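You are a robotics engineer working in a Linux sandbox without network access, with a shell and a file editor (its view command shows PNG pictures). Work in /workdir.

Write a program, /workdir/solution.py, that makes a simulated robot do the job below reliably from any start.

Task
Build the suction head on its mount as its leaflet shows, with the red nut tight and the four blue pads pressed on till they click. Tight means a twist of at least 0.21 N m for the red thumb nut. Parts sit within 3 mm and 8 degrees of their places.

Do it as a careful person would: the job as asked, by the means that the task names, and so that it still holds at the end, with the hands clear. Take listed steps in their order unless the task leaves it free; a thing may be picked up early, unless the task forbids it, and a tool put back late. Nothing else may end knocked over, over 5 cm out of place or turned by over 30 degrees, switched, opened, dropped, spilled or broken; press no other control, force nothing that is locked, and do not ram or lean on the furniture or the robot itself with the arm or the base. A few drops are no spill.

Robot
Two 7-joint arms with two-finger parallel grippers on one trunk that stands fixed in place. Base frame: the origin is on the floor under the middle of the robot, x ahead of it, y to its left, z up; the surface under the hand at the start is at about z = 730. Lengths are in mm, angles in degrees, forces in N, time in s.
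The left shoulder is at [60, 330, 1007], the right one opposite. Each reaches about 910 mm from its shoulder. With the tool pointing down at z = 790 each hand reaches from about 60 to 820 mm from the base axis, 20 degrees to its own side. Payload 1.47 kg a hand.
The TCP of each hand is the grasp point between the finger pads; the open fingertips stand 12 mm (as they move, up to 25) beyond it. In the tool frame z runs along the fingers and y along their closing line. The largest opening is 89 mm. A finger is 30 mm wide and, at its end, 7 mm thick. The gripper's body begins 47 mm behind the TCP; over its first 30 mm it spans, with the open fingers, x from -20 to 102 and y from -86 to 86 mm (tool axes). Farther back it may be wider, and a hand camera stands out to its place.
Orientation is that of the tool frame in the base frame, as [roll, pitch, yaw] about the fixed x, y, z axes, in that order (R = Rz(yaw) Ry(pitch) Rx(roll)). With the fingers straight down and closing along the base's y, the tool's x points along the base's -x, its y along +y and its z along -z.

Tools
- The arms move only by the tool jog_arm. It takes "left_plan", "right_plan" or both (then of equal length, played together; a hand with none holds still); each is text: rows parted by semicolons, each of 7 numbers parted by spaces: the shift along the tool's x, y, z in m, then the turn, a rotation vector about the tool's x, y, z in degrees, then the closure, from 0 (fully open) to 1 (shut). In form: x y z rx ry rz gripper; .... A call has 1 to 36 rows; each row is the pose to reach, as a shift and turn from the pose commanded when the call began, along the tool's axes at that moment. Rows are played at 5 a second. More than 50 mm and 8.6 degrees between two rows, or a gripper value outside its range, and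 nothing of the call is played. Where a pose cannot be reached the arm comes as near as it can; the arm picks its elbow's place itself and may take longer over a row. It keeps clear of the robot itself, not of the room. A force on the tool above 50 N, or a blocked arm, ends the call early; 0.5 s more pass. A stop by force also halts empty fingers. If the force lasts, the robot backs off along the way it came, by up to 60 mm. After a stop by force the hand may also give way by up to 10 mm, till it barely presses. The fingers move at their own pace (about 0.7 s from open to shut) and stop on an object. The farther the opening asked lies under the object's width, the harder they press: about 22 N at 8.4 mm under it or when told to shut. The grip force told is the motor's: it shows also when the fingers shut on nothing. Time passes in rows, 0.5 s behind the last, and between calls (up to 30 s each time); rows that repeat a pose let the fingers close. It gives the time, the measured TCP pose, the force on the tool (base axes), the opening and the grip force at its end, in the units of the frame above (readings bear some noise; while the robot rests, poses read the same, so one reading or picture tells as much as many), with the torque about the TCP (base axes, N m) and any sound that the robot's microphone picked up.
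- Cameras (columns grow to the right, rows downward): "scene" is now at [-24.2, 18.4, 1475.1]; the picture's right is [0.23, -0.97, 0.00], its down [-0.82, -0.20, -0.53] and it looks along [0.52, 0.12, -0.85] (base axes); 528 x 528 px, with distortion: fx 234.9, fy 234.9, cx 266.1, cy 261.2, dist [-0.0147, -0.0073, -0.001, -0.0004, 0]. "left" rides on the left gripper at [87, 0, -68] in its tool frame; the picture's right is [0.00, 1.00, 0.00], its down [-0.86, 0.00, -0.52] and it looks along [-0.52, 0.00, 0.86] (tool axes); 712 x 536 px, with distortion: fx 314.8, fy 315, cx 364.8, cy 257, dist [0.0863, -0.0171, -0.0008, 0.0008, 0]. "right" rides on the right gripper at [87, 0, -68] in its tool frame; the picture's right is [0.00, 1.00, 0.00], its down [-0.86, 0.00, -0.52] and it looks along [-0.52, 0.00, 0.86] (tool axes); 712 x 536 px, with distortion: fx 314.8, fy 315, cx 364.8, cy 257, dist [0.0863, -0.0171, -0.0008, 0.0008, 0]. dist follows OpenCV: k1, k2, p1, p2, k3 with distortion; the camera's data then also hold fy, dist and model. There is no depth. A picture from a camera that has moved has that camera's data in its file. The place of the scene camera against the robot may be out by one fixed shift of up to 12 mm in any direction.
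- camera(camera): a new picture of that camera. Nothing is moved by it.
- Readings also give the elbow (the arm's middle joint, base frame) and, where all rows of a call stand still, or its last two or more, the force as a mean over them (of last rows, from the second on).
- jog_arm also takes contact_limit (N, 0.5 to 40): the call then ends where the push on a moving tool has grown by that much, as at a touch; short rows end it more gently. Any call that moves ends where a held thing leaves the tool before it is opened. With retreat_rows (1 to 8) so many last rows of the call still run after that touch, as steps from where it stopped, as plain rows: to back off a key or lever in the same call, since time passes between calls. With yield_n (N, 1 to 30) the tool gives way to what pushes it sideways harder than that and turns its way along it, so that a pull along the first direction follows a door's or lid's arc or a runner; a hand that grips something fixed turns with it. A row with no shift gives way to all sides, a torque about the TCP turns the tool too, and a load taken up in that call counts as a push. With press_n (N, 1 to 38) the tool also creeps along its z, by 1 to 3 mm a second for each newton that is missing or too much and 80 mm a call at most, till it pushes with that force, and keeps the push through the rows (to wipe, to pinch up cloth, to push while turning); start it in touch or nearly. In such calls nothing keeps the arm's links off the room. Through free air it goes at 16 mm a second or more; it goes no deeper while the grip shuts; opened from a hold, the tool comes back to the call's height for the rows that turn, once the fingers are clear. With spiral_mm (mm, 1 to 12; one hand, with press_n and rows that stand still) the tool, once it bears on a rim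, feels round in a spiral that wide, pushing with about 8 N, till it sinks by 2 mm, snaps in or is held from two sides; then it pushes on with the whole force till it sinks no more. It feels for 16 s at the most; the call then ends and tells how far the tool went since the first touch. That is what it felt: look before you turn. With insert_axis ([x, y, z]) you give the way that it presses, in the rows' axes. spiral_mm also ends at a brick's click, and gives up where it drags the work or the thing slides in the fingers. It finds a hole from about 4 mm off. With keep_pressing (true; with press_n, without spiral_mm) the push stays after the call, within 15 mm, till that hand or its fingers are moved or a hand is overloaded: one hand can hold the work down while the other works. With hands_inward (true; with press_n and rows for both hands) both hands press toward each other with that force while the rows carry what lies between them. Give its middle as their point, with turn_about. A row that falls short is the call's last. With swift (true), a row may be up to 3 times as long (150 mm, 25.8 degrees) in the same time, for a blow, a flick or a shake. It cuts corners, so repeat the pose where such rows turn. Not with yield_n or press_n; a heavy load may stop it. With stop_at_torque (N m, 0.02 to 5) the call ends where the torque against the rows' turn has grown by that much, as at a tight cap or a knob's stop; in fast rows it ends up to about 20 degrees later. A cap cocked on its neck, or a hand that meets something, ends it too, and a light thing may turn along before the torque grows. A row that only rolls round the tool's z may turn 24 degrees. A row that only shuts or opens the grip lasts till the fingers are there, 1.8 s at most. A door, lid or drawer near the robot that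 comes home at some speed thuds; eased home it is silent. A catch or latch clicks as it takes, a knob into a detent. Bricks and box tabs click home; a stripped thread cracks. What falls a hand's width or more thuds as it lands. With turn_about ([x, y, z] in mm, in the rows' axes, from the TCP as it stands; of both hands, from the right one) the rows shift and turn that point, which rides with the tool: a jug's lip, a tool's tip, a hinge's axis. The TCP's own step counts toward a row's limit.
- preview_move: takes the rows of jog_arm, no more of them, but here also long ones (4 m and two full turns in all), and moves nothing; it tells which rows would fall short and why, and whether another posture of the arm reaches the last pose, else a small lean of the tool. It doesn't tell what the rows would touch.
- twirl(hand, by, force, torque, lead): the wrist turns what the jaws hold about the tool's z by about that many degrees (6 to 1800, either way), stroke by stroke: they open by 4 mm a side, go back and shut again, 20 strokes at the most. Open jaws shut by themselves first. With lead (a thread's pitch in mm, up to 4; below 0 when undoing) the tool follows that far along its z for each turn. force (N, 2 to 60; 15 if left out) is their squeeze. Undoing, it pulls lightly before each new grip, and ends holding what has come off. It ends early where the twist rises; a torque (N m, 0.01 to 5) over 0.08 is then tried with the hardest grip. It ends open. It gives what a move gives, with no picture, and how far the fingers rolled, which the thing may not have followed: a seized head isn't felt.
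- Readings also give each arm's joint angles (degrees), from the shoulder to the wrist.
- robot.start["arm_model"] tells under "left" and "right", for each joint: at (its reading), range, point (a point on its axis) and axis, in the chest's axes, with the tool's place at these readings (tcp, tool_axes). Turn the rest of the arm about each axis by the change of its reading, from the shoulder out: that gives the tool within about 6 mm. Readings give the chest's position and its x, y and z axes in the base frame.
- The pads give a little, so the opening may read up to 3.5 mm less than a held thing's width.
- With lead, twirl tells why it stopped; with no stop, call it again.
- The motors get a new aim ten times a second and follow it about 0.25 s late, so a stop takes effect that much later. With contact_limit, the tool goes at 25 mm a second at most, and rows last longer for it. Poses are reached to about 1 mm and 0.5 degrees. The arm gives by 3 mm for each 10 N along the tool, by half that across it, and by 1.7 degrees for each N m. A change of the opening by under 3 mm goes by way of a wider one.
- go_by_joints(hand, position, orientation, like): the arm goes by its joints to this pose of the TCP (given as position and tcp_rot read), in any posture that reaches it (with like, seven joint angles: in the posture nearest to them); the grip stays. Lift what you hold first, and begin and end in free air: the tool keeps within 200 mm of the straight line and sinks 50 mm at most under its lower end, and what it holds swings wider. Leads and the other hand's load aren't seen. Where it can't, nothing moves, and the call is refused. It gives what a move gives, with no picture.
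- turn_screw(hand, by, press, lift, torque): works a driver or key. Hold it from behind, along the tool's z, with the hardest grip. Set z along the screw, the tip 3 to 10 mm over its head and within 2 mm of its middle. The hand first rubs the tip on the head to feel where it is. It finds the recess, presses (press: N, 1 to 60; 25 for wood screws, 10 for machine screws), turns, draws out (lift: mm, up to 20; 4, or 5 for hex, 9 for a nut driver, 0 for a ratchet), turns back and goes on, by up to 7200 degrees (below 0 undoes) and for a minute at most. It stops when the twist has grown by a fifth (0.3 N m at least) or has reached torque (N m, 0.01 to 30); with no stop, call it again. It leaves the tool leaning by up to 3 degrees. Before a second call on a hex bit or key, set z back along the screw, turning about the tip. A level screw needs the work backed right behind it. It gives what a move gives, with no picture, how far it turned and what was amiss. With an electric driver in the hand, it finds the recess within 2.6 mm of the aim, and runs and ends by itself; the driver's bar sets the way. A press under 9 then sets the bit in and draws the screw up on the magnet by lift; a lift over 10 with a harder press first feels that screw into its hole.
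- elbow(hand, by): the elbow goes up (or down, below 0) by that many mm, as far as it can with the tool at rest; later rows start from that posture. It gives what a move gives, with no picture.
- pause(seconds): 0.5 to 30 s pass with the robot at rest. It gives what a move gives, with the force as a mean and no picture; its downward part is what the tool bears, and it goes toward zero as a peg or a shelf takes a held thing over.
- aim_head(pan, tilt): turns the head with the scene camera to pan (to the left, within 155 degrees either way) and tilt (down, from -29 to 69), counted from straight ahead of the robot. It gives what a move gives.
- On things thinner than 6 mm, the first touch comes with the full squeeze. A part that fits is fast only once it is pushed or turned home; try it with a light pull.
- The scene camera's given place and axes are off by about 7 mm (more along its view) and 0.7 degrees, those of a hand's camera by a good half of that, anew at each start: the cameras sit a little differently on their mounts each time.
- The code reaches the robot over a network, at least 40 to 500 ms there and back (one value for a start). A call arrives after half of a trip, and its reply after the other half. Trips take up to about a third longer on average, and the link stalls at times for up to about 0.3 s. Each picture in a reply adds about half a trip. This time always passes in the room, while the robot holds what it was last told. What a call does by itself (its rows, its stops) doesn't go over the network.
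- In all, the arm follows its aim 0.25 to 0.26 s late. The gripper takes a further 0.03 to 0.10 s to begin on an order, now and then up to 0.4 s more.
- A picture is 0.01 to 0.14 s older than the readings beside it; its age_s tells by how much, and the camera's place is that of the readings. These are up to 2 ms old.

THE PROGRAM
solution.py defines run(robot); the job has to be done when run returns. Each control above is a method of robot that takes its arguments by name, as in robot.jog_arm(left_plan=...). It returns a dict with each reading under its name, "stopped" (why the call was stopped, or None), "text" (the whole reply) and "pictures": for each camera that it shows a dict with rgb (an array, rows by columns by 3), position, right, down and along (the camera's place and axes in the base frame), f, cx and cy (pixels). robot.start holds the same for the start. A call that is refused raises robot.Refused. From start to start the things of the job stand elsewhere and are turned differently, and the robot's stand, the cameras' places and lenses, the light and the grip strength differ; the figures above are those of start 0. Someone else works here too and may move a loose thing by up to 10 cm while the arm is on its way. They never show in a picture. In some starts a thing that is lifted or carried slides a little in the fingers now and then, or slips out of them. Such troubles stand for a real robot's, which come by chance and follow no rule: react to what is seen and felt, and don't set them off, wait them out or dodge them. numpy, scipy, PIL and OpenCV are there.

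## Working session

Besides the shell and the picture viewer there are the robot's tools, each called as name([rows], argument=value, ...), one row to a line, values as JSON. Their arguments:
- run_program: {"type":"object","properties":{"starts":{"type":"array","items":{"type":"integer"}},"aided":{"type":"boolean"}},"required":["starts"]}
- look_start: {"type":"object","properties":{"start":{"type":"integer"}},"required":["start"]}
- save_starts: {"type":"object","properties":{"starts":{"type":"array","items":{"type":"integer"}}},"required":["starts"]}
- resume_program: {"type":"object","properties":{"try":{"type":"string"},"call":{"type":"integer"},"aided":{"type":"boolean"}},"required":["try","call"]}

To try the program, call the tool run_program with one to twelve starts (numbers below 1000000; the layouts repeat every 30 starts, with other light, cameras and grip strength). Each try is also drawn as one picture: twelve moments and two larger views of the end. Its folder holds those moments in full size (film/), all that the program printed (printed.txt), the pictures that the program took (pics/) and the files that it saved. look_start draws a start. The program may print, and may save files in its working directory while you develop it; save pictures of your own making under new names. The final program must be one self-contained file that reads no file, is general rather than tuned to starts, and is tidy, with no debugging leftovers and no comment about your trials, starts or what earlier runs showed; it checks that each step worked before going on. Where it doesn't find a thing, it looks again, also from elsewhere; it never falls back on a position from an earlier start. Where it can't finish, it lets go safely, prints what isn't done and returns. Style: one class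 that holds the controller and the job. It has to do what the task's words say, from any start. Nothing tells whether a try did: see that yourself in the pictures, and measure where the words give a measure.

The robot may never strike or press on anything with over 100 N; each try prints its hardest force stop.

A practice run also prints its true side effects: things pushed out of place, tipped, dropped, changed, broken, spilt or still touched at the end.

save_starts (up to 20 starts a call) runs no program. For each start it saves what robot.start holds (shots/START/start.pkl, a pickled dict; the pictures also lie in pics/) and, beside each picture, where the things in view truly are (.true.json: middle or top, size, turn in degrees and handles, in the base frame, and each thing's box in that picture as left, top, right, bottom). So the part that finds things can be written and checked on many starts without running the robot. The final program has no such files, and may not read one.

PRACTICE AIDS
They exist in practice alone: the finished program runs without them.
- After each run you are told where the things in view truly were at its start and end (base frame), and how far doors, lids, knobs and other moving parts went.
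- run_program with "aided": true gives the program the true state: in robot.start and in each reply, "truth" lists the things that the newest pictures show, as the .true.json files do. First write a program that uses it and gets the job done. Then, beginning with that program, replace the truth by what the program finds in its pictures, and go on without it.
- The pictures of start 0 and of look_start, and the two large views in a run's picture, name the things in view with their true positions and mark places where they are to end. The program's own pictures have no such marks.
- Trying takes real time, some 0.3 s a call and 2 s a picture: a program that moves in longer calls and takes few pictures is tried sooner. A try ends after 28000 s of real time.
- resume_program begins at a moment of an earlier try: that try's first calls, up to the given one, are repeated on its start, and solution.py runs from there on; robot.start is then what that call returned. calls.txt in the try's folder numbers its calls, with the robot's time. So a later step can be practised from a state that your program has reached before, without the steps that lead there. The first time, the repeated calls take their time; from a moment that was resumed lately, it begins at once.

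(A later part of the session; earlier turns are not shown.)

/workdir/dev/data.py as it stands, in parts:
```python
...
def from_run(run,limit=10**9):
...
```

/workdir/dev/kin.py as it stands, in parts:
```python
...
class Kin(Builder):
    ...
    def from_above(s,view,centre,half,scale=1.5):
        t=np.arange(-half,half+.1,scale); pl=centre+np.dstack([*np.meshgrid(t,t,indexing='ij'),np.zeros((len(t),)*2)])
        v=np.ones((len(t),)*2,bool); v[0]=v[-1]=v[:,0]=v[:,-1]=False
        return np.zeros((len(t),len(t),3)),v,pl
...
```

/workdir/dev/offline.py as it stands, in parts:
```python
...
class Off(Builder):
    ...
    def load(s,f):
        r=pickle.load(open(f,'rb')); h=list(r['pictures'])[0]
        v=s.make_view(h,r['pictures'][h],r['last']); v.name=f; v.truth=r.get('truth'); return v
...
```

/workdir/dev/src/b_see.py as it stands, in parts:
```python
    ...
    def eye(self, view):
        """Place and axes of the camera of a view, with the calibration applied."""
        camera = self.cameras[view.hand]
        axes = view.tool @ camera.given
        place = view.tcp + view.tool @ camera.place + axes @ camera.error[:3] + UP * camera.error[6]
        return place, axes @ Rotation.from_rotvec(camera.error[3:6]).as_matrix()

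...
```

run_program(starts=[227,233,226,214,238,220], aided=true)

```text
start 227: the program ran to its end; ended at 709 s after 326 calls; force stops 0; side effects: none; picture: runs/024_start227/film.png
truly, at the start (base frame, mm): black coupling middle [622.0, 126.0, 773.0], turned -147.0 degrees; orange seal middle [304.0, 190.0, 748.0], turned -93.0 degrees; orange seal middle [300.0, 100.0, 748.0], turned -93.0 degrees; white filter middle [486.0, 92.0, 745.0], turned -77.0 degrees; green filter sleeve middle [600.0, -43.0, 745.0], turned -174.0 degrees; silver cross middle [543.0, -159.0, 741.0], turned -87.0 degrees; red thumb nut middle [526.0, 199.0, 737.0], turned 38.0 degrees; blue suction pad middle [399.0, 17.0, 743.0], turned -144.0 degrees; blue suction pad middle [291.0, -143.0, 743.0], turned 52.0 degrees; blue suction pad middle [301.0, 20.0, 743.0], turned -172.0 degrees; blue suction pad middle [303.0, -307.0, 743.0], turned 42.0 degrees; seal board middle [302.0, 145.0, 741.0], turned -93.0 degrees; pad board middle [360.0, -157.0, 737.0], turned -90.0 degrees; black holder ring middle [488.0, 347.0, 740.0], turned 90.0 degrees; black thumb nut middle [410.0, 352.0, 737.0], turned 90.0 degrees; black holder ring middle [570.0, 347.0, 740.0], turned 90.0 degrees
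truly, at the end (base frame, mm): black coupling middle [495.0, -22.0, 785.0], turned -89.0 degrees; orange seal middle [496.0, -21.0, 799.0], turned -122.0 degrees; orange seal middle [495.0, -22.0, 764.0], turned -31.0 degrees; green filter sleeve middle [494.0, -22.0, 782.0], turned -173.0 degrees; silver cross middle [495.0, -21.0, 813.0], turned -90.0 degrees; red thumb nut middle [495.0, -22.0, 821.0], turned -28.0 degrees; blue suction pad middle [495.0, 33.0, 827.0], turned -159.0 degrees; blue suction pad middle [495.0, -75.0, 827.0], turned 52.0 degrees; blue suction pad middle [441.0, -22.0, 827.0], turned -169.0 degrees; blue suction pad middle [549.0, -21.0, 827.0], turned 87.0 degrees; blue limit sensor middle [350.0, -474.0, 743.0], turned -96.0 degrees; black grip middle [345.0, -547.0, 743.0], turned 90.0 degrees; white scale bar middle [430.0, -442.0, 737.0], turned -88.0 degrees; black thumb nut middle [410.0, 427.0, 737.0], turned 90.0 degrees; dock sign middle [335.0, 390.0, 757.0], turned -90.0 degrees; yellow limit sensor middle [350.0, -400.0, 743.0], turned -84.0 degrees
## t262 step5 TEST put nut [59. 36.  0.]
## t279 step5 Setback: the fingers did not close on the nut
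## t709 step11 The suction head is built.

start 233: the program ran to its end; ended at 833 s after 342 calls; force stops 0; side effects: none; picture: runs/024_start233/film.png
truly, at the start (base frame, mm): black coupling middle [630.0, 68.0, 773.0], turned -133.0 degrees; orange seal middle [443.0, 129.0, 748.0], turned -90.0 degrees; orange seal middle [444.0, 39.0, 748.0], turned -90.0 degrees; white filter middle [706.0, 217.0, 745.0], turned 165.0 degrees; green filter sleeve middle [564.0, 243.0, 745.0], turned 12.0 degrees; silver cross middle [578.0, -202.0, 741.0], turned -37.0 degrees; red thumb nut middle [338.0, 143.0, 737.0], turned 107.0 degrees; blue suction pad middle [337.0, -150.0, 743.0], turned -174.0 degrees; blue suction pad middle [452.0, -36.0, 743.0], turned -150.0 degrees; blue suction pad middle [532.0, 85.0, 743.0], turned 121.0 degrees; blue suction pad middle [607.0, -47.0, 743.0], turned -140.0 degrees; pad board middle [410.0, -157.0, 737.0], turned -90.0 degrees; seal board middle [444.0, 84.0, 741.0], turned -90.0 degrees; dock sign middle [385.0, 390.0, 757.0], turned -90.0 degrees; black thumb nut middle [460.0, 352.0, 737.0], turned 90.0 degrees; sign foot middle [385.0, 390.0, 739.0], turned -90.0 degrees
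truly, at the end (base frame, mm): black coupling middle [545.0, -22.0, 785.0], turned -89.0 degrees; orange seal middle [545.0, -22.0, 799.0], turned -90.0 degrees; orange seal middle [545.0, -23.0, 764.0], turned -89.0 degrees; green filter sleeve middle [545.0, -22.0, 782.0], turned -18.0 degrees; silver cross middle [545.0, -22.0, 813.0], turned 0.0 degrees; red thumb nut middle [545.0, -22.0, 821.0], turned -9.0 degrees; blue suction pad middle [545.0, 32.0, 827.0], turned 139.0 degrees; blue suction pad middle [545.0, -76.0, 827.0], turned -150.0 degrees; blue suction pad middle [599.0, -22.0, 827.0], turned 135.0 degrees; blue suction pad middle [491.0, -22.0, 827.0], turned -27.0 degrees; blue limit sensor middle [400.0, -474.0, 743.0], turned -96.0 degrees; black grip middle [395.0, -547.0, 743.0], turned 90.0 degrees; dock sign middle [385.0, 390.0, 757.0], turned -90.0 degrees; yellow limit sensor middle [400.0, -400.0, 743.0], turned -84.0 degrees; black thumb nut middle [460.0, 427.0, 737.0], turned 90.0 degrees; white scale bar middle [480.0, -442.0, 737.0], turned -88.0 degrees
## t318 step5 TEST put nut [48. 56.  0.]
## t348 step5 TEST put pad [-25. -76.   0.]
## t385 step5 TEST put pad [ 70. -38.   0.]
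## t833 step11 The suction head is built.

start 226: the program ran to its end; ended at 884 s after 425 calls; force stops 0; side effects: none; picture: runs/024_start226/film.png
truly, at the start (base frame, mm): black coupling middle [589.0, 187.0, 773.0], turned 109.0 degrees; orange seal middle [500.0, 288.0, 748.0], turned -90.0 degrees; orange seal middle [500.0, 198.0, 748.0], turned -90.0 degrees; white filter middle [447.0, 119.0, 745.0], turned -18.0 degrees; green filter sleeve middle [421.0, 303.0, 745.0], turned 69.0 degrees; silver cross middle [663.0, -40.0, 741.0], turned 158.0 degrees; red thumb nut middle [713.0, 270.0, 737.0], turned 66.0 degrees; blue suction pad middle [435.0, -13.0, 743.0], turned 124.0 degrees; blue suction pad middle [662.0, -189.0, 743.0], turned 120.0 degrees; blue suction pad middle [514.0, -207.0, 743.0], turned -51.0 degrees; blue suction pad middle [517.0, 119.0, 743.0], turned 137.0 degrees; dock sign middle [485.0, 490.0, 757.0], turned -90.0 degrees; black thumb nut middle [560.0, 452.0, 737.0], turned 90.0 degrees; sign foot middle [485.0, 490.0, 739.0], turned -90.0 degrees; pad board middle [510.0, -57.0, 737.0], turned -90.0 degrees; black thumb nut middle [560.0, 527.0, 737.0], turned 90.0 degrees
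truly, at the end (base frame, mm): black coupling middle [645.0, 78.0, 785.0], turned 91.0 degrees; green filter sleeve middle [645.0, 78.0, 782.0], turned 40.0 degrees; silver cross middle [645.0, 79.0, 813.0], turned -179.0 degrees; red thumb nut middle [645.0, 78.0, 821.0], turned 9.0 degrees; blue suction pad middle [591.0, 78.0, 827.0], turned 145.0 degrees; blue suction pad middle [672.0, -191.0, 743.0], turned 100.0 degrees; blue suction pad middle [645.0, 25.0, 827.0], turned -49.0 degrees; blue suction pad middle [644.0, 133.0, 827.0], turned 79.0 degrees; dock sign middle [485.0, 490.0, 757.0], turned -90.0 degrees; black grip middle [495.0, -447.0, 743.0], turned 90.0 degrees; sign foot middle [485.0, 490.0, 739.0], turned -90.0 degrees; slide rail middle [467.0, -614.0, 737.0], turned -91.0 degrees; blue limit sensor middle [500.0, -374.0, 743.0], turned -96.0 degrees; black thumb nut middle [560.0, 527.0, 737.0], turned 90.0 degrees; black thumb nut middle [560.0, 452.0, 737.0], turned 90.0 degrees; slide rail middle [523.0, -626.0, 737.0], turned -89.0 degrees
## t277 step5 TEST put nut [-63.  26.   0.]
## t304 step5 TEST put pad [-54. -58.   0.]
## t333 step5 TEST put pad [-24. -70.   0.]
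## t367 step5 Setback: the pad slipped out of the fingers
## t689 step8 Setback: the fingers did not close on the pad
## t788 step10 Setback: the pad cannot be gripped where it is
## t797 step10 Setback: the pad cannot be gripped where it is
## t807 step10 Setback: the pad cannot be gripped where it is
## t817 step10 Setback: the pad cannot be gripped where it is
## t826 step10 Setback: the pad cannot be gripped where it is
## t836 step10 Setback: the pad cannot be gripped where it is
## t846 step10 Setback: the pad cannot be gripped where it is
## t856 step10 Setback: the pad cannot be gripped where it is
## t866 step10 Setback: the pad cannot be gripped where it is
## t876 step10 Setback: the pad cannot be gripped where it is
## t884 step10 Not done: pad

start 214: the program ran to its end; ended at 770 s after 350 calls; force stops 0; side effects: none; picture: runs/024_start214/film.png
truly, at the start (base frame, mm): black coupling middle [656.0, 235.0, 773.0], turned -95.0 degrees; orange seal middle [418.0, 307.0, 748.0], turned -94.0 degrees; orange seal middle [412.0, 217.0, 748.0], turned -94.0 degrees; white filter middle [695.0, 60.0, 745.0], turned 78.0 degrees; green filter sleeve middle [406.0, 114.0, 745.0], turned 56.0 degrees; silver cross middle [568.0, -70.0, 741.0], turned -92.0 degrees; red thumb nut middle [539.0, 189.0, 737.0], turned 30.0 degrees; blue suction pad middle [637.0, -173.0, 743.0], turned -5.0 degrees; blue suction pad middle [673.0, 133.0, 743.0], turned -120.0 degrees; blue suction pad middle [395.0, 2.0, 743.0], turned -21.0 degrees; blue suction pad middle [356.0, -55.0, 743.0], turned -80.0 degrees; pad board middle [460.0, -57.0, 737.0], turned -90.0 degrees; yellow limit sensor middle [450.0, -300.0, 743.0], turned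 -84.0 degrees; seal board middle [415.0, 262.0, 741.0], turned -94.0 degrees; white scale bar middle [530.0, -342.0, 737.0], turned -88.0 degrees; blue limit sensor middle [450.0, -374.0, 743.0], turned -96.0 degrees
truly, at the end (base frame, mm): black coupling middle [595.0, 78.0, 785.0], turned -91.0 degrees; orange seal middle [595.0, 77.0, 799.0], turned -125.0 degrees; green filter sleeve middle [596.0, 77.0, 782.0], turned 54.0 degrees; silver cross middle [594.0, 79.0, 813.0], turned -92.0 degrees; red thumb nut middle [595.0, 78.0, 821.0], turned -7.0 degrees; blue suction pad middle [540.0, 80.0, 827.0], turned -36.0 degrees; blue suction pad middle [596.0, 133.0, 827.0], turned 71.0 degrees; blue suction pad middle [593.0, 25.0, 827.0], turned -78.0 degrees; blue suction pad middle [648.0, 77.0, 827.0], turned -52.0 degrees; dock sign middle [435.0, 490.0, 757.0], turned -90.0 degrees; black grip middle [445.0, -447.0, 743.0], turned 90.0 degrees; sign foot middle [435.0, 490.0, 739.0], turned -90.0 degrees; black thumb nut middle [510.0, 527.0, 737.0], turned 90.0 degrees; black thumb nut middle [510.0, 452.0, 737.0], turned 90.0 degrees; blue limit sensor middle [450.0, -374.0, 743.0], turned -96.0 degrees; slide rail middle [417.0, -614.0, 737.0], turned -91.0 degrees
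## t249 step5 TEST put nut [-63. -31.   0.]
## t276 step5 TEST put pad [ 66. -32.   0.]
## t302 step5 TEST put pad [-56.  54.   0.]
## t770 step11 The suction head is built.

start 238: the program ran to its end; ended at 1070 s after 485 calls; force stops 0; side effects: none; picture: runs/024_start238/film.png
truly, at the start (base frame, mm): black coupling middle [268.0, -43.0, 773.0], turned -20.0 degrees; orange seal middle [326.0, 158.0, 748.0], turned -96.0 degrees; orange seal middle [317.0, 68.0, 748.0], turned -96.0 degrees; white filter middle [552.0, -157.0, 745.0], turned 48.0 degrees; green filter sleeve middle [545.0, 43.0, 745.0], turned -18.0 degrees; silver cross middle [520.0, -300.0, 741.0], turned -112.0 degrees; red thumb nut middle [411.0, -49.0, 737.0], turned 170.0 degrees; blue suction pad middle [307.0, -272.0, 743.0], turned 133.0 degrees; blue suction pad middle [289.0, -206.0, 743.0], turned -143.0 degrees; blue suction pad middle [383.0, -273.0, 751.0], turned -104.0 degrees; blue suction pad middle [279.0, -145.0, 743.0], turned -50.0 degrees; pad board middle [378.0, -200.0, 737.0], turned -95.0 degrees; seal board middle [321.0, 113.0, 741.0], turned -96.0 degrees; black holder ring middle [488.0, 297.0, 740.0], turned 90.0 degrees; black thumb nut middle [410.0, 302.0, 737.0], turned 90.0 degrees; black holder ring middle [570.0, 297.0, 740.0], turned 90.0 degrees
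truly, at the end (base frame, mm): black coupling middle [341.0, -123.0, 752.0], turned 130.0 degrees; orange seal middle [326.0, 158.0, 748.0], turned -96.0 degrees; orange seal middle [317.0, 68.0, 748.0], turned -96.0 degrees; white filter middle [552.0, -157.0, 745.0], turned 48.0 degrees; green filter sleeve middle [545.0, 43.0, 745.0], turned -18.0 degrees; silver cross middle [520.0, -300.0, 741.0], turned -112.0 degrees; red thumb nut middle [411.0, -49.0, 737.0], turned 170.0 degrees; blue suction pad middle [307.0, -272.0, 743.0], turned 133.0 degrees; blue suction pad middle [289.0, -206.0, 743.0], turned -143.0 degrees; blue suction pad middle [383.0, -274.0, 751.0], turned -104.0 degrees; blue suction pad middle [279.0, -145.0, 743.0], turned -50.0 degrees; blue limit sensor middle [350.0, -524.0, 743.0], turned -96.0 degrees; yellow limit sensor middle [350.0, -450.0, 743.0], turned -84.0 degrees; white scale bar middle [430.0, -492.0, 737.0], turned -88.0 degrees; dock beam middle [360.0, 602.0, 747.0], turned -90.0 degrees; black grip middle [345.0, -597.0, 743.0], turned 90.0 degrees
## t96 step0 Setback: the coupling slipped out of the fingers
## t96 step0 Setback: stopped in row 2 (right hand): the held thing left the tool; the commanded pose is now the measured one
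## t180 step0 Setback: no coupling was found
## t275 step0 Setback: no coupling was found
## t371 step0 Setback: no coupling was found
## t470 step0 Setback: no coupling was found
## t568 step0 Setback: no coupling was found
## t665 step0 Setback: no coupling was found
## t764 step0 Setback: no coupling was found
## t859 step0 Setback: no coupling was found
## t953 step0 Setback: no coupling was found
## t1051 step0 Setback: no coupling was found
## t1070 step0 Not done: coupling, seal, filter, sleeve, seal, cross, nut, pad, pad, pad, pad

start 220: the program ran to its end; ended at 1061 s after 488 calls; force stops 0; side effects: none; picture: runs/024_start220/film.png
truly, at the start (base frame, mm): black coupling middle [608.0, 97.0, 773.0], turned -77.0 degrees; orange seal middle [378.0, 216.0, 748.0], turned -84.0 degrees; orange seal middle [387.0, 126.0, 748.0], turned -84.0 degrees; white filter middle [706.0, 241.0, 745.0], turned -75.0 degrees; green filter sleeve middle [500.0, 177.0, 745.0], turned 17.0 degrees; silver cross middle [553.0, -187.0, 741.0], turned -21.0 degrees; red thumb nut middle [590.0, 223.0, 737.0], turned -164.0 degrees; blue suction pad middle [456.0, -15.0, 743.0], turned -63.0 degrees; blue suction pad middle [633.0, 3.0, 743.0], turned -39.0 degrees; blue suction pad middle [306.0, -24.0, 743.0], turned 63.0 degrees; blue suction pad middle [362.0, -176.0, 743.0], turned 52.0 degrees; black thumb nut middle [460.0, 352.0, 737.0], turned 90.0 degrees; seal board middle [383.0, 171.0, 741.0], turned -84.0 degrees; black holder ring middle [538.0, 347.0, 740.0], turned 90.0 degrees; pad board middle [410.0, -157.0, 737.0], turned -90.0 degrees; dock sign middle [385.0, 390.0, 757.0], turned -90.0 degrees
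truly, at the end (base frame, mm): black coupling middle [545.0, -22.0, 785.0], turned -91.0 degrees; orange seal middle [546.0, -22.0, 799.0], turned -100.0 degrees; orange seal middle [545.0, -21.0, 764.0], turned -40.0 degrees; green filter sleeve middle [546.0, -21.0, 782.0], turned 0.0 degrees; silver cross middle [546.0, -21.0, 813.0], turned -1.0 degrees; red thumb nut middle [545.0, -22.0, 821.0], turned 4.0 degrees; blue suction pad middle [547.0, 32.0, 827.0], turned 156.0 degrees; blue suction pad middle [725.0, -88.0, 747.0], turned -171.0 degrees; blue suction pad middle [544.0, -75.0, 827.0], turned 80.0 degrees; blue suction pad middle [492.0, -20.0, 827.0], turned 65.0 degrees; blue limit sensor middle [400.0, -474.0, 743.0], turned -96.0 degrees; black grip middle [395.0, -547.0, 743.0], turned 90.0 degrees; dock sign middle [385.0, 390.0, 757.0], turned -90.0 degrees; yellow limit sensor middle [400.0, -400.0, 743.0], turned -84.0 degrees; black thumb nut middle [460.0, 427.0, 737.0], turned 90.0 degrees; white scale bar middle [480.0, -442.0, 737.0], turned -88.0 degrees
## t129 step0 Setback: the coupling slipped out of the fingers
## t358 step5 TEST put nut [-36. -73.   0.]
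## t389 step5 TEST put pad [-48.  67.   0.]
## t424 step5 TEST put pad [ 49. -55.   0.]
## t844 step9 Setback: the pad slipped out of the fingers
## t845 step9 Setback: stopped in row 1 (left hand): the held thing left the tool; the commanded pose is now the measured one
## t923 step9 Setback: the pad slipped out of the fingers
## t924 step9 Setback: stopped in row 1 (right hand): the held thing left the tool; the commanded pose is now the measured one
## t983 step10 Setback: the pad cannot be gripped where it is
## t994 step10 Setback: the pad cannot be gripped where it is
## t1006 step10 Setback: the pad cannot be gripped where it is
## t1018 step10 Setback: the pad cannot be gripped where it is
## t1030 step10 Setback: the pad cannot be gripped where it is
## t1041 step10 Setback: the pad cannot be gripped where it is
## t1052 step10 Setback: the pad cannot be gripped where it is
## t1061 step10 Not done: pad
```

```bash
cd /workdir && grep -B7 -A5 -m1 'slipped out' runs/024_start238/log.txt | cut -c1-250; echo; grep -B5 -A3 'slipped out' runs/024_start220/log.txt | cut -c1-220; echo; grep -v '^[0-9]' runs/024_start220/log.txt | grep -v '^   seen' | sed -n '/t844/,/t994/p' | cut -c1-170; echo;  grep -v '^[0-9]' runs/024_start226/log.txt | grep -v '^   seen' | sed -n '/t689/,/t797/p' | cut -c1-170; grep -B5 -A2 'slipped out' runs/024_start226/log.txt | cut -c1-220
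```

```text
CONFIRM True coupling [268.57 -43.09 730.02] yaw -0.6 lean 0.0 s0.83 -> coupling [268.47 -42.93 730.01] yaw -0.6 lean 0.0 s0.83 [([268.0, -43.0, 773.0], -20.0, 0)] 11
36 jog r t87.9 at [267.6, -42.5, 866.4] err [-0.9  0.4  0.1] y49 t0 j7 -8.7 F [-1.0, -0.6, 0.1] w 27.6 lim6
37 jog r t90.7 at [268.2, -43.4, 819.4] err [-0.3 -0.5  0.1] y49 t0 j7 -3.9 F [0.0, -0.1, 0.7] w 27.6 lim6
38 jog r t91.6 at [269.6, -42.9, 816.5] err [1.1 0.  0.2] y49 t0 j7 -4.1 F [-0.5, 0.6, -1.2] w 27.6 lim6
39 jog r t93.0 at [269.5, -43.0, 816.4] err [-0.1 -0.1 -0.1] y49 t0 j7 -3.6 F [-0.8, -0.2, 0.2] w 9.3
40 jog r t94.5 at [267.7, -42.2, 865.5] err [-0.8  0.7 -0.8] y49 t0 j7 -9.5 F [-0.4, -0.3, -1.5] w 9.3
41 jog r t95.7 at [267.8, -42.6, 890.3] err [ 0.1 -0.4  0.4] y49 t0 j7 -10.6 F [0.4, -0.6, 0.8] w 0.0
## t96 step0 Setback: the coupling slipped out of the fingers
42 jog r t96.5 at [267.7, -41.5, 895.6] err [ -0.1   1.1 -34.3] y49 t0 j7 -10.7 F [-0.8, 0.1, 0.7] w 0.0 stopped in row 2 (right hand): the held thing left the tool; the commanded pose is now the measured one
## t96 step0 Setback: stopped in row 2 (right hand): the held thing left the tool; the commanded pose is now the measured one
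43 jog r t97.5 at [267.9, -43.2, 928.4] err [ 0.2 -1.7 -1.5] y49 t0 j7 -11.3 F [0.1, -0.1, 0.0] w 0.0
44 jog l t100.7 at [320.0, 175.1, 1010.1] err [ 0.   0.1 -0.2] y-0 t17 j7 37.2 F [0.5, 0.7, -0.7] w 88.7
44 jog r t100.7 at [319.6, -174.9, 1009.8] err [-0.4  0.1 -0.1] y0 t17 j7 13.6 F [0.2, 0.0, -0.1] w 88.7

49 jog l t121.7 at [607.7, 96.7, 815.9] err [-0.3 -0.4 -0.2] y15 t0 j7 22.2 F [0.4, 0.1, 0.1] w 27.1 lim6
50 jog l t123.3 at [607.8, 96.7, 815.7] err [ 0.1  0.  -0.2] y15 t0 j7 21.9 F [0.7, -0.1, -0.3] w 9.6
51 jog l t125.2 at [608.4, 97.9, 866.6] err [0.4 0.8 0.5] y15 t0 j7 23.0 F [-0.2, 0.3, -1.6] w 9.6
52 jog l t126.3 at [607.7, 97.4, 889.5] err [-0.7 -0.5 -0.3] y15 t0 j7 24.3 F [-0.1, 1.4, -1.8] w 9.6
53 jog l t128.7 at [546.5, -20.7, 891.4] err [1.5 0.9 1.6] y-0 t0 j7 24.0 F [0.3, 0.5, 0.8] w 0.0 stopped in row 8 (left hand): the held thing left the tool; the commanded pose is now the measured one
## t129 step0 Setback: the coupling slipped out of the fingers
54 jog l t129.8 at [546.3, -21.8, 932.0] err [-0.2 -1.1  2.2] y-0 t0 j7 25.4 F [0.1, 0.2, -1.2] w 0.0
55 jog l t133.1 at [320.8, 176.0, 1009.0] err [ 0.8  1.  -0.8] y-0 t17 j7 59.0 F [0.2, -0.1, 0.6] w 88.9
55 jog r t133.1 at [319.9, -175.6, 1011.4] err [-0.1 -0.6  1.4] y0 t17 j7 58.3 F [0.2, -0.3, -0.1] w 88.5
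--
348 jog l t838.4 at [634.8, 4.4, 765.0] err [ 0.1 -0.6 -0.2] y50 t-16 j7 57.7 F [1.0, 0.6, 0.5] w 46.4 lim6
349 jog l t839.5 at [634.6, 5.4, 765.5] err [-0.1  0.4  0.3] y50 t-16 j7 56.9 F [-0.1, 1.0, 0.8] w 46.4 lim6
350 jog l t841.0 at [634.8, 5.1, 765.5] err [ 0.2 -0.3  0. ] y50 t-16 j7 56.9 F [0.0, -1.3, 0.4] w 29.6
351 jog l t842.8 at [642.5, 15.0, 813.6] err [-1.  -0.6  0.4] y50 t-16 j7 58.4 F [0.1, -0.1, 0.0] w 29.6
352 jog l t844.3 at [644.7, 16.4, 889.6] err [ 2.2  1.4 -0.2] y50 t-16 j7 62.1 F [-0.7, 0.4, -0.9] w 0.0
## t844 step9 Setback: the pad slipped out of the fingers
353 jog l t845.2 at [644.2, 16.2, 889.2] err [ -0.5  -0.2 -40.6] y50 t-16 j7 62.1 F [0.0, 0.3, -0.8] w 0.0 stopped in row 1 (left hand): the held thing left the tool; the commanded pose is now the measured one
## t845 step9 Setback: stopped in row 1 (left hand): the held thing left the tool; the commanded pose is now the measured one
354 jog l t846.4 at [644.1, 16.7, 929.9] err [-0.1  0.5  0.1] y50 t-16 j7 64.3 F [0.0, -0.1, -1.0] w 0.0
--
389 jog r t917.0 at [573.2, -170.0, 765.2] err [ 0.4 -0.7  1.8] y27 t-30 j7 -35.2 F [0.2, 0.4, 0.2] w 47.2 lim6
390 jog r t918.3 at [573.4, -169.9, 760.7] err [ 0.6 -0.6  0.3] y27 t-30 j7 -35.2 F [0.6, -1.0, -0.2] w 47.2 lim6
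391 jog r t919.8 at [573.4, -169.2, 760.9] err [0.  0.7 0.2] y27 t-30 j7 -35.3 F [0.4, 0.8, 0.1] w 28.7
392 jog r t921.7 at [593.8, -157.5, 802.3] err [-1.3  0.5 -1.4] y27 t-30 j7 -31.3 F [0.5, -0.5, 0.2] w 28.7
393 jog r t923.3 at [595.6, -157.9, 891.2] err [ 1.8 -0.4  1.2] y27 t-30 j7 -29.3 F [0.3, -0.7, -0.3] w 0.0 heard: thud
## t923 step9 Setback: the pad slipped out of the fingers
394 jog r t924.2 at [595.3, -157.9, 892.1] err [ -0.3   0.  -37.9] y27 t-30 j7 -29.2 F [-0.6, 0.1, 0.8] w 0.0 stopped in row 1 (right hand): the held thing left the tool; the commanded pose is now the measured one
## t924 step9 Setback: stopped in row 1 (right hand): the held thing left the tool; the commanded pose is now the measured one
395 jog r t925.3 at [595.5, -158.8, 930.9] err [ 0.2 -0.9  0.9] y27 t-30 j7 -26.4 F [0.4, -1.0, -1.0] w 0.0

## t844 step9 Setback: the pad slipped out of the fingers
## t845 step9 Setback: stopped in row 1 (left hand): the held thing left the tool; the commanded pose is now the measured one
SURVEY mount [545.05 -21.64 729.97] yaw 90.1 lean 0.0 s0.97 (array([750.61, -20.94, 730.  ]), np.float64(-2.0), (np.float64(-220.0), np.float64(220.0))) 366
    pad [305.64 -23.53 730.  ] yaw 0.0 lean 0.0 s0.98 [([306.0, -24.0, 743.0], 63.0, 0)]
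    pad [630.92 -71.17 730.  ] yaw -0.0 lean 0.0 s0.89 [([630.0, -65.0, 743.0], 77.0, 180)]
STEP 9 pad t 855.6
CONFIRM False pad [630.92 -71.17 730.  ] yaw -0.0 lean 0.0 s0.89 -> pad [629.67 -65.48 757.  ] yaw 0.0 lean 180.0 s0.89 [([630.0, -65.0, 743.0], 77.0, 180)] 2
CONFIRM True pad [629.67 -65.48 757.  ] yaw 0.0 lean 180.0 s0.89 -> pad [629.66 -65.11 757.  ] yaw 0.0 lean 180.0 s0.89 [([630.0, -65.0, 743.0], 77.0, 180)] 2
HOLD pad [-4.25  0.02  5.77] -> [-5.17  0.05  7.35] tilt 149.8 score 0.74 mid [637.66 -83.74 870.08] [([638.0, -86.0, 871.0], 77.0, 179)]
SETDOWN pad [ 552.25 -186.26  747.53] yaw 105.3 lean 89.9 s-1.00
CONFIRM True pad [ 552.25 -186.26  747.53] yaw 105.3 lean 89.9 s-1.00 -> pad [ 548.75 -181.52  741.39] yaw 26.9 lean 79.5 s-1.00 [([560.0, -176.0, 743.0], -11.0, 72)] 2
## t923 step9 Setback: the pad slipped out of the fingers
## t924 step9 Setback: stopped in row 1 (right hand): the held thing left the tool; the commanded pose is now the measured one
SURVEY mount [545.05 -21.64 729.97] yaw 90.1 lean 0.0 s0.97 (array([750.61, -20.94, 730.  ]), np.float64(-2.0), (np.float64(-220.0), np.float64(220.0))) 365
    pad [305.81 -23.65 730.  ] yaw -0.0 lean 0.0 s0.98 [([306.0, -24.0, 743.0], 63.0, 0)]
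    pad [ 725.24 -103.34  741.61] yaw 89.5 lean 79.3 s0.85 [([725.0, -88.0, 747.0], -171.0, 164)]
STEP 9 pad t 934.8
CONFIRM True pad [305.81 -23.65 730.  ] yaw -0.0 lean 0.0 s0.98 -> pad [305.89 -23.64 730.  ] yaw 0.0 lean 0.0 s0.98 [([306.0, -24.0, 743.0], 63.0, 0)] 2
HOLD pad [ 0.27 -0.   36.  ] -> [ 0.14 -0.57 35.7 ] tilt 0.4 score 0.83 mid [545.32 -21.8  896.3 ] [([545.0, -22.0, 896.0], 81.0, 3)]
INSERT pad True calls 8 rel [-0.57 -0.09 -0.01] clicked True
INSPECT -0.3 pad [544.37 -75.52 813.32] yaw 89.9 lean 0.1 s0.95 want [545.2  -75.24 813.6 ] [([544.0, -75.0, 827.0], 80.0, 0)]
STEP 10 pad t 983.4
## t983 step10 Setback: the pad cannot be gripped where it is
SURVEY mount [545.05 -21.64 729.97] yaw 90.1 lean 0.0 s0.97 (array([750.61, -20.94, 730.  ]), np.float64(-2.0), (np.float64(-220.0), np.float64(220.0))) 365
    pad [ 725.2  -103.4   741.67] yaw 88.0 lean 79.7 s0.83 [([725.0, -88.0, 747.0], -171.0, 164)]
STEP 10 pad t 994.0
## t994 step10 Setback: the pad cannot be gripped where it is

## t689 step8 Setback: the fingers did not close on the pad
SURVEY mount [644.99  78.25 729.92] yaw 90.0 lean 0.0 s0.98 (array([816.64,  79.82, 730.01]), np.float64(-4.0), (np.float64(-255.0), np.float64(170.0))) 361
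    pad [432.94 -93.98 730.  ] yaw 0.0 lean 0.0 s1.00 [([433.0, -94.0, 743.0], 113.0, 0)]
    pad [ 513.86 -206.24  730.  ] yaw -0.0 lean 0.0 s0.99 [([514.0, -207.0, 743.0], -51.0, 0)]
    pad [ 659.33 -191.1   741.84] yaw 2.0 lean 75.8 s0.84 [([672.0, -191.0, 743.0], 100.0, 71)]
STEP 8 pad t 703.8
CONFIRM True pad [432.94 -93.98 730.  ] yaw 0.0 lean 0.0 s1.00 -> pad [433.17 -93.73 730.  ] yaw 0.0 lean 0.0 s1.00 [([433.0, -94.0, 743.0], 113.0, 0)] 3
HOLD pad [-0.41  0.02 35.82] -> [-0.75 -0.34 36.24] tilt -0.3 score 0.94 mid [644.68  78.87 897.38] [([645.0, 78.0, 898.0], 144.0, 1)]
INSERT pad True calls 2 rel [-0.13  0.29 -0.61] clicked True
INSPECT -0.2 pad [590.51  78.73 813.44] yaw 89.6 lean 0.0 s0.99 want [590.54  79.19 813.6 ] [([591.0, 78.0, 827.0], 144.0, 0)]
STEP 9 pad t 740.6
CONFIRM True pad [ 513.86 -206.24  730.  ] yaw -0.0 lean 0.0 s0.99 -> pad [ 513.48 -206.66  730.  ] yaw -0.0 lean 0.0 s0.99 [([514.0, -207.0, 743.0], -51.0, 0)] 2
HOLD pad [-0.07 -0.05 36.  ] -> [-0.1  -0.78 36.5 ] tilt -0.3 score 0.86 mid [611.87  55.32 896.89] [([613.0, 56.0, 898.0], -50.0, 1)]
INSERT pad True calls 6 rel [ 0.28 -0.19 -0.4 ] clicked True
INSPECT 0.2 pad [645.21  24.66 813.77] yaw 90.2 lean 0.0 s1.00 want [644.59  24.49 813.6 ] [([645.0, 25.0, 827.0], -49.0, 0)]
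STEP 10 pad t 787.7
## t788 step10 Setback: the pad cannot be gripped where it is
SURVEY mount [644.99  78.25 729.92] yaw 90.0 lean 0.0 s0.98 (array([816.64,  79.82, 730.01]), np.float64(-4.0), (np.float64(-255.0), np.float64(170.0))) 361
    pad [ 659.14 -191.35  741.85] yaw 2.6 lean 76.0 s0.83 [([672.0, -191.0, 743.0], 100.0, 71)]
STEP 10 pad t 796.6
## t797 step10 Setback: the pad cannot be gripped where it is
190 jog r t359.8 at [661.3, -188.6, 815.2] err [-0.1  0.1 -0.4] y10 t0 j7 -17.7 F [-1.0, -0.4, -0.1] w 46.5 lim6
191 jog r t362.6 at [660.7, -188.6, 768.7] err [-0.7  0.1  0.1] y10 t0 j7 -18.9 F [0.4, 0.2, -0.3] w 46.5 lim6
192 jog r t363.6 at [661.7, -188.6, 765.7] err [0.3 0.1 0.1] y10 t0 j7 -19.1 F [0.8, 0.0, -0.2] w 46.5 lim6
193 jog r t365.4 at [661.7, -188.5, 765.7] err [0.  0.1 0. ] y10 t0 j7 -19.1 F [0.7, 0.1, -0.4] w 29.0
194 jog r t367.1 at [661.9, -188.6, 816.6] err [0.5 0.1 1. ] y10 t0 j7 -17.9 F [-0.4, 0.3, 0.5] w 3.7
## t367 step5 Setback: the pad slipped out of the fingers
195 jog r t368.5 at [662.0, -188.9, 816.5] err [ 0.1 -0.3 -0.1] y10 t0 j7 -17.9 F [-0.3, -0.2, 0.5] w 11.8
196 jog r t370.7 at [661.7, -189.2, 889.2] err [-0.3 -0.3 -0.7] y10 t0 j7 -15.4 F [-0.8, -0.3, 0.4] w 11.8
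```

```bash
cd /workdir && python3 - <<'EOF'
import cv2,glob,numpy as np,os
def pics(r): return sorted(glob.glob(f'runs/{r}/pics/*t.png'),key=lambda f:int(os.path.basename(f).split('_')[0]))
a=pics('024_start238'); b=pics('024_start220')
print([os.path.basename(x) for x in a[-18:]],[os.path.basename(x) for x in b[-6:]])
ims=[cv2.imread(f) for f in (a[-17],a[-15],b[-1],b[-3])]
cv2.imwrite('/tmp/m.png',np.vstack([np.hstack(ims[:2]),np.hstack(ims[2:])]))
EOF
```

```text
['502_left.png', '503_right.png', '505_left.png', '506_right.png', '508_left.png', '509_right.png', '511_left.png', '512_right.png', '514_left.png', '515_right.png', '517_left.png', '518_right.png', '520_left.png', '521_right.png', '523_left.png', '524_right.png', '526_left.png', '527_right.png'] ['529_left.png', '530_right.png', '532_left.png', '533_right.png', '535_left.png', '537_right.png']
```

View /tmp/m.png

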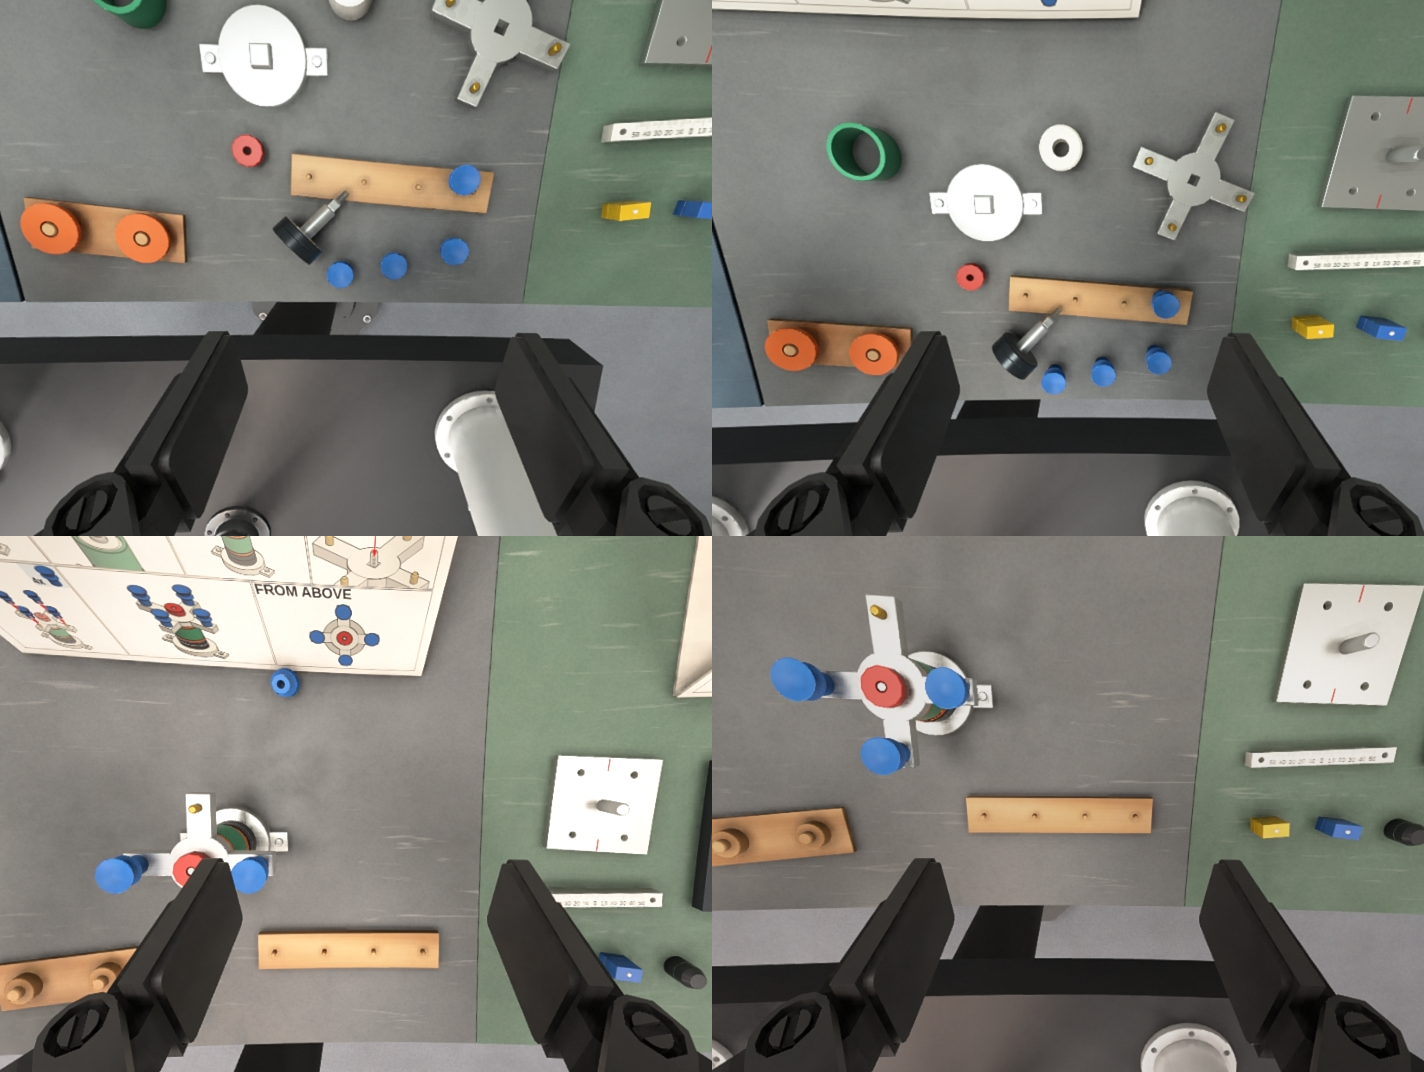

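```bash
cd /workdir && cat > /tmp/lc.py <<'EOF'
exec(open('/workdir/dev/data.py').read().split("if __name__")[0])
D=from_run('024_start238',75)
D=[d for d in D if int(d['id'].split(':')[1])>44]
print([d['id'] for d in D]); print([t for d in D for t in d['truth'] if 'coupling' in t['name']][:1])
tiles=[]
for d in D[1],D[3],D[2]:
    o,v=load(d)
    col,valid,pl=o.from_above(v,np.array([335,-115,752.]),70,.3)
    im=np.clip(col,0,255).astype(np.uint8)[::-1,::-1,::-1].copy(); tiles.append(im); print(o.eye(v)[0])
cv2.imwrite('/tmp/m.png',np.hstack(tiles))
EOF
python3 /tmp/lc.py; cat dev/offline.py
```

```text
['024_start238:45', '024_start238:46', '024_start238:48', '024_start238:49', '024_start238:51', '024_start238:52', '024_start238:55', '024_start238:57', '024_start238:59', '024_start238:62', '024_start238:63', '024_start238:65', '024_start238:66', '024_start238:68', '024_start238:69', '024_start238:71', '024_start238:72', '024_start238:74', '024_start238:75']
[{'name': 'black coupling', 'centre': [341.0, -123.0, 752.0], 'size': [56.0, 56.0, 86.0], 'yaw': 130.0, 'tilt': 104, 'foot_top_z': [714.0, 789.0]}]
[ 385.48 -173.1  1096.26]
[ 525.3  -173.79 1096.83]
[ 522.28  175.57 1101.5 ]
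import sys,pickle,glob,importlib.util,numpy as np,cv2
sys.path.insert(0,'/workdir/dev')
from mont import mont
np.set_printoptions(precision=2,suppress=True,linewidth=190)
src=open('/workdir/dev/src/a_head.py').read()+'class Builder:\n'+''.join(open(f).read() for f in sorted(glob.glob('/workdir/dev/src/[b-c]_*.py')))
exec(compile(src,'src','exec'))
class Off(Builder):
    def __init__(s,err=None):
        s.shapes=s.make_shapes(); s.leaflet=None; s.parts=[]; s.mount=None; s.built=[]
        s.cameras={h:Record(given=Rotation.from_euler('xyz',[-31.13,0,90],degrees=True).as_matrix(),place=np.array([86.6,0,-67.3]),error=np.zeros(7)) for h in HANDS}
        if err:
            for h,e in err.items(): s.cameras[h].error=np.r_[e[:3],np.radians(e[3:]),0]
    def load(s,f):
        r=pickle.load(open(f,'rb')); h=list(r['pictures'])[0]
        v=s.make_view(h,r['pictures'][h],r['last']); v.name=f; v.truth=r.get('truth'); return v
    def draw(s,v,parts,half=None,k=3):
        im=np.ascontiguousarray(v.image[...,::-1].astype(np.uint8))
        o=np.zeros(2)
        if half:
            p=parts[0]; c=s.project(v,(p.place+p.axes[:,2]*PROFILES[p.kind][-1][1]/2)[None])[0].round(); o=c-half
            im=cv2.getRectSubPix(im,(2*half+1,2*half+1),tuple(c))
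        im=cv2.resize(im,None,fx=k,fy=k,interpolation=cv2.INTER_CUBIC)
        for p in parts:
            P,uv,n,_,_=s.outline(v,p)
            if len(P)==0: continue
            e,ok=s.find_edges(v,p.kind,uv,n,2)
            for q,a,b in zip(uv,e,ok): cv2.circle(im,tuple(((q-o+.5)*k*16).astype(int).tolist()),20,(0,255,0) if b and abs(a)<1 else (255,0,255),-1,cv2.LINE_AA,4)
        return im[::-1,::-1]
CAM0={'left':[0.58,-3.77,0.54,0.11,0.13,-0.09],'right':[2.93,1.29,-6.39,-0.13,0.13,-0.17]}
def part(kind,place,yaw=0): return Record(kind=kind,place=np.array(place,float),axes=turn('z',yaw))
KIT=['coupling','seal','filter','sleeve','cross','nut','pad']
import os
def shot(run,n):
    """(Off, view) of camera call n of a try"""
    d=f'/workdir/runs/{run}'
    ns=sorted(int(os.path.basename(f)[1:-4]) for f in glob.glob(d+'/v*.pkl'))
    pics=sorted((f for f in glob.glob(d+'/pics/*.png') if not os.path.basename(f).startswith('000') and 'scene' not in f),key=lambda f:int(os.path.basename(f).split('_')[0]))
    r=pickle.load(open(f'{d}/v{n:03d}.pkl','rb')); h=list(r['pictures'])[0]; f=pics[len(pics)-len(ns)+ns.index(n)]; assert h in f,(f,h)
    o=Off(); o.cameras={k:Record(**c) for k,c in r['cams'].items()}
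    for k in o.cameras: o.cameras[k].error=r['err'][k]
    v=o.make_view(h,dict(r['pictures'][h],rgb=cv2.imread(f)[...,::-1]),r['last']); v.truth=r.get('truth'); v.name=f; v.last=r['last']
    if 'mem' in r: vars(o).update(r['mem'])
    return o,v
def raw(v): return np.ascontiguousarray(v.image[...,::-1].astype(np.uint8))
```

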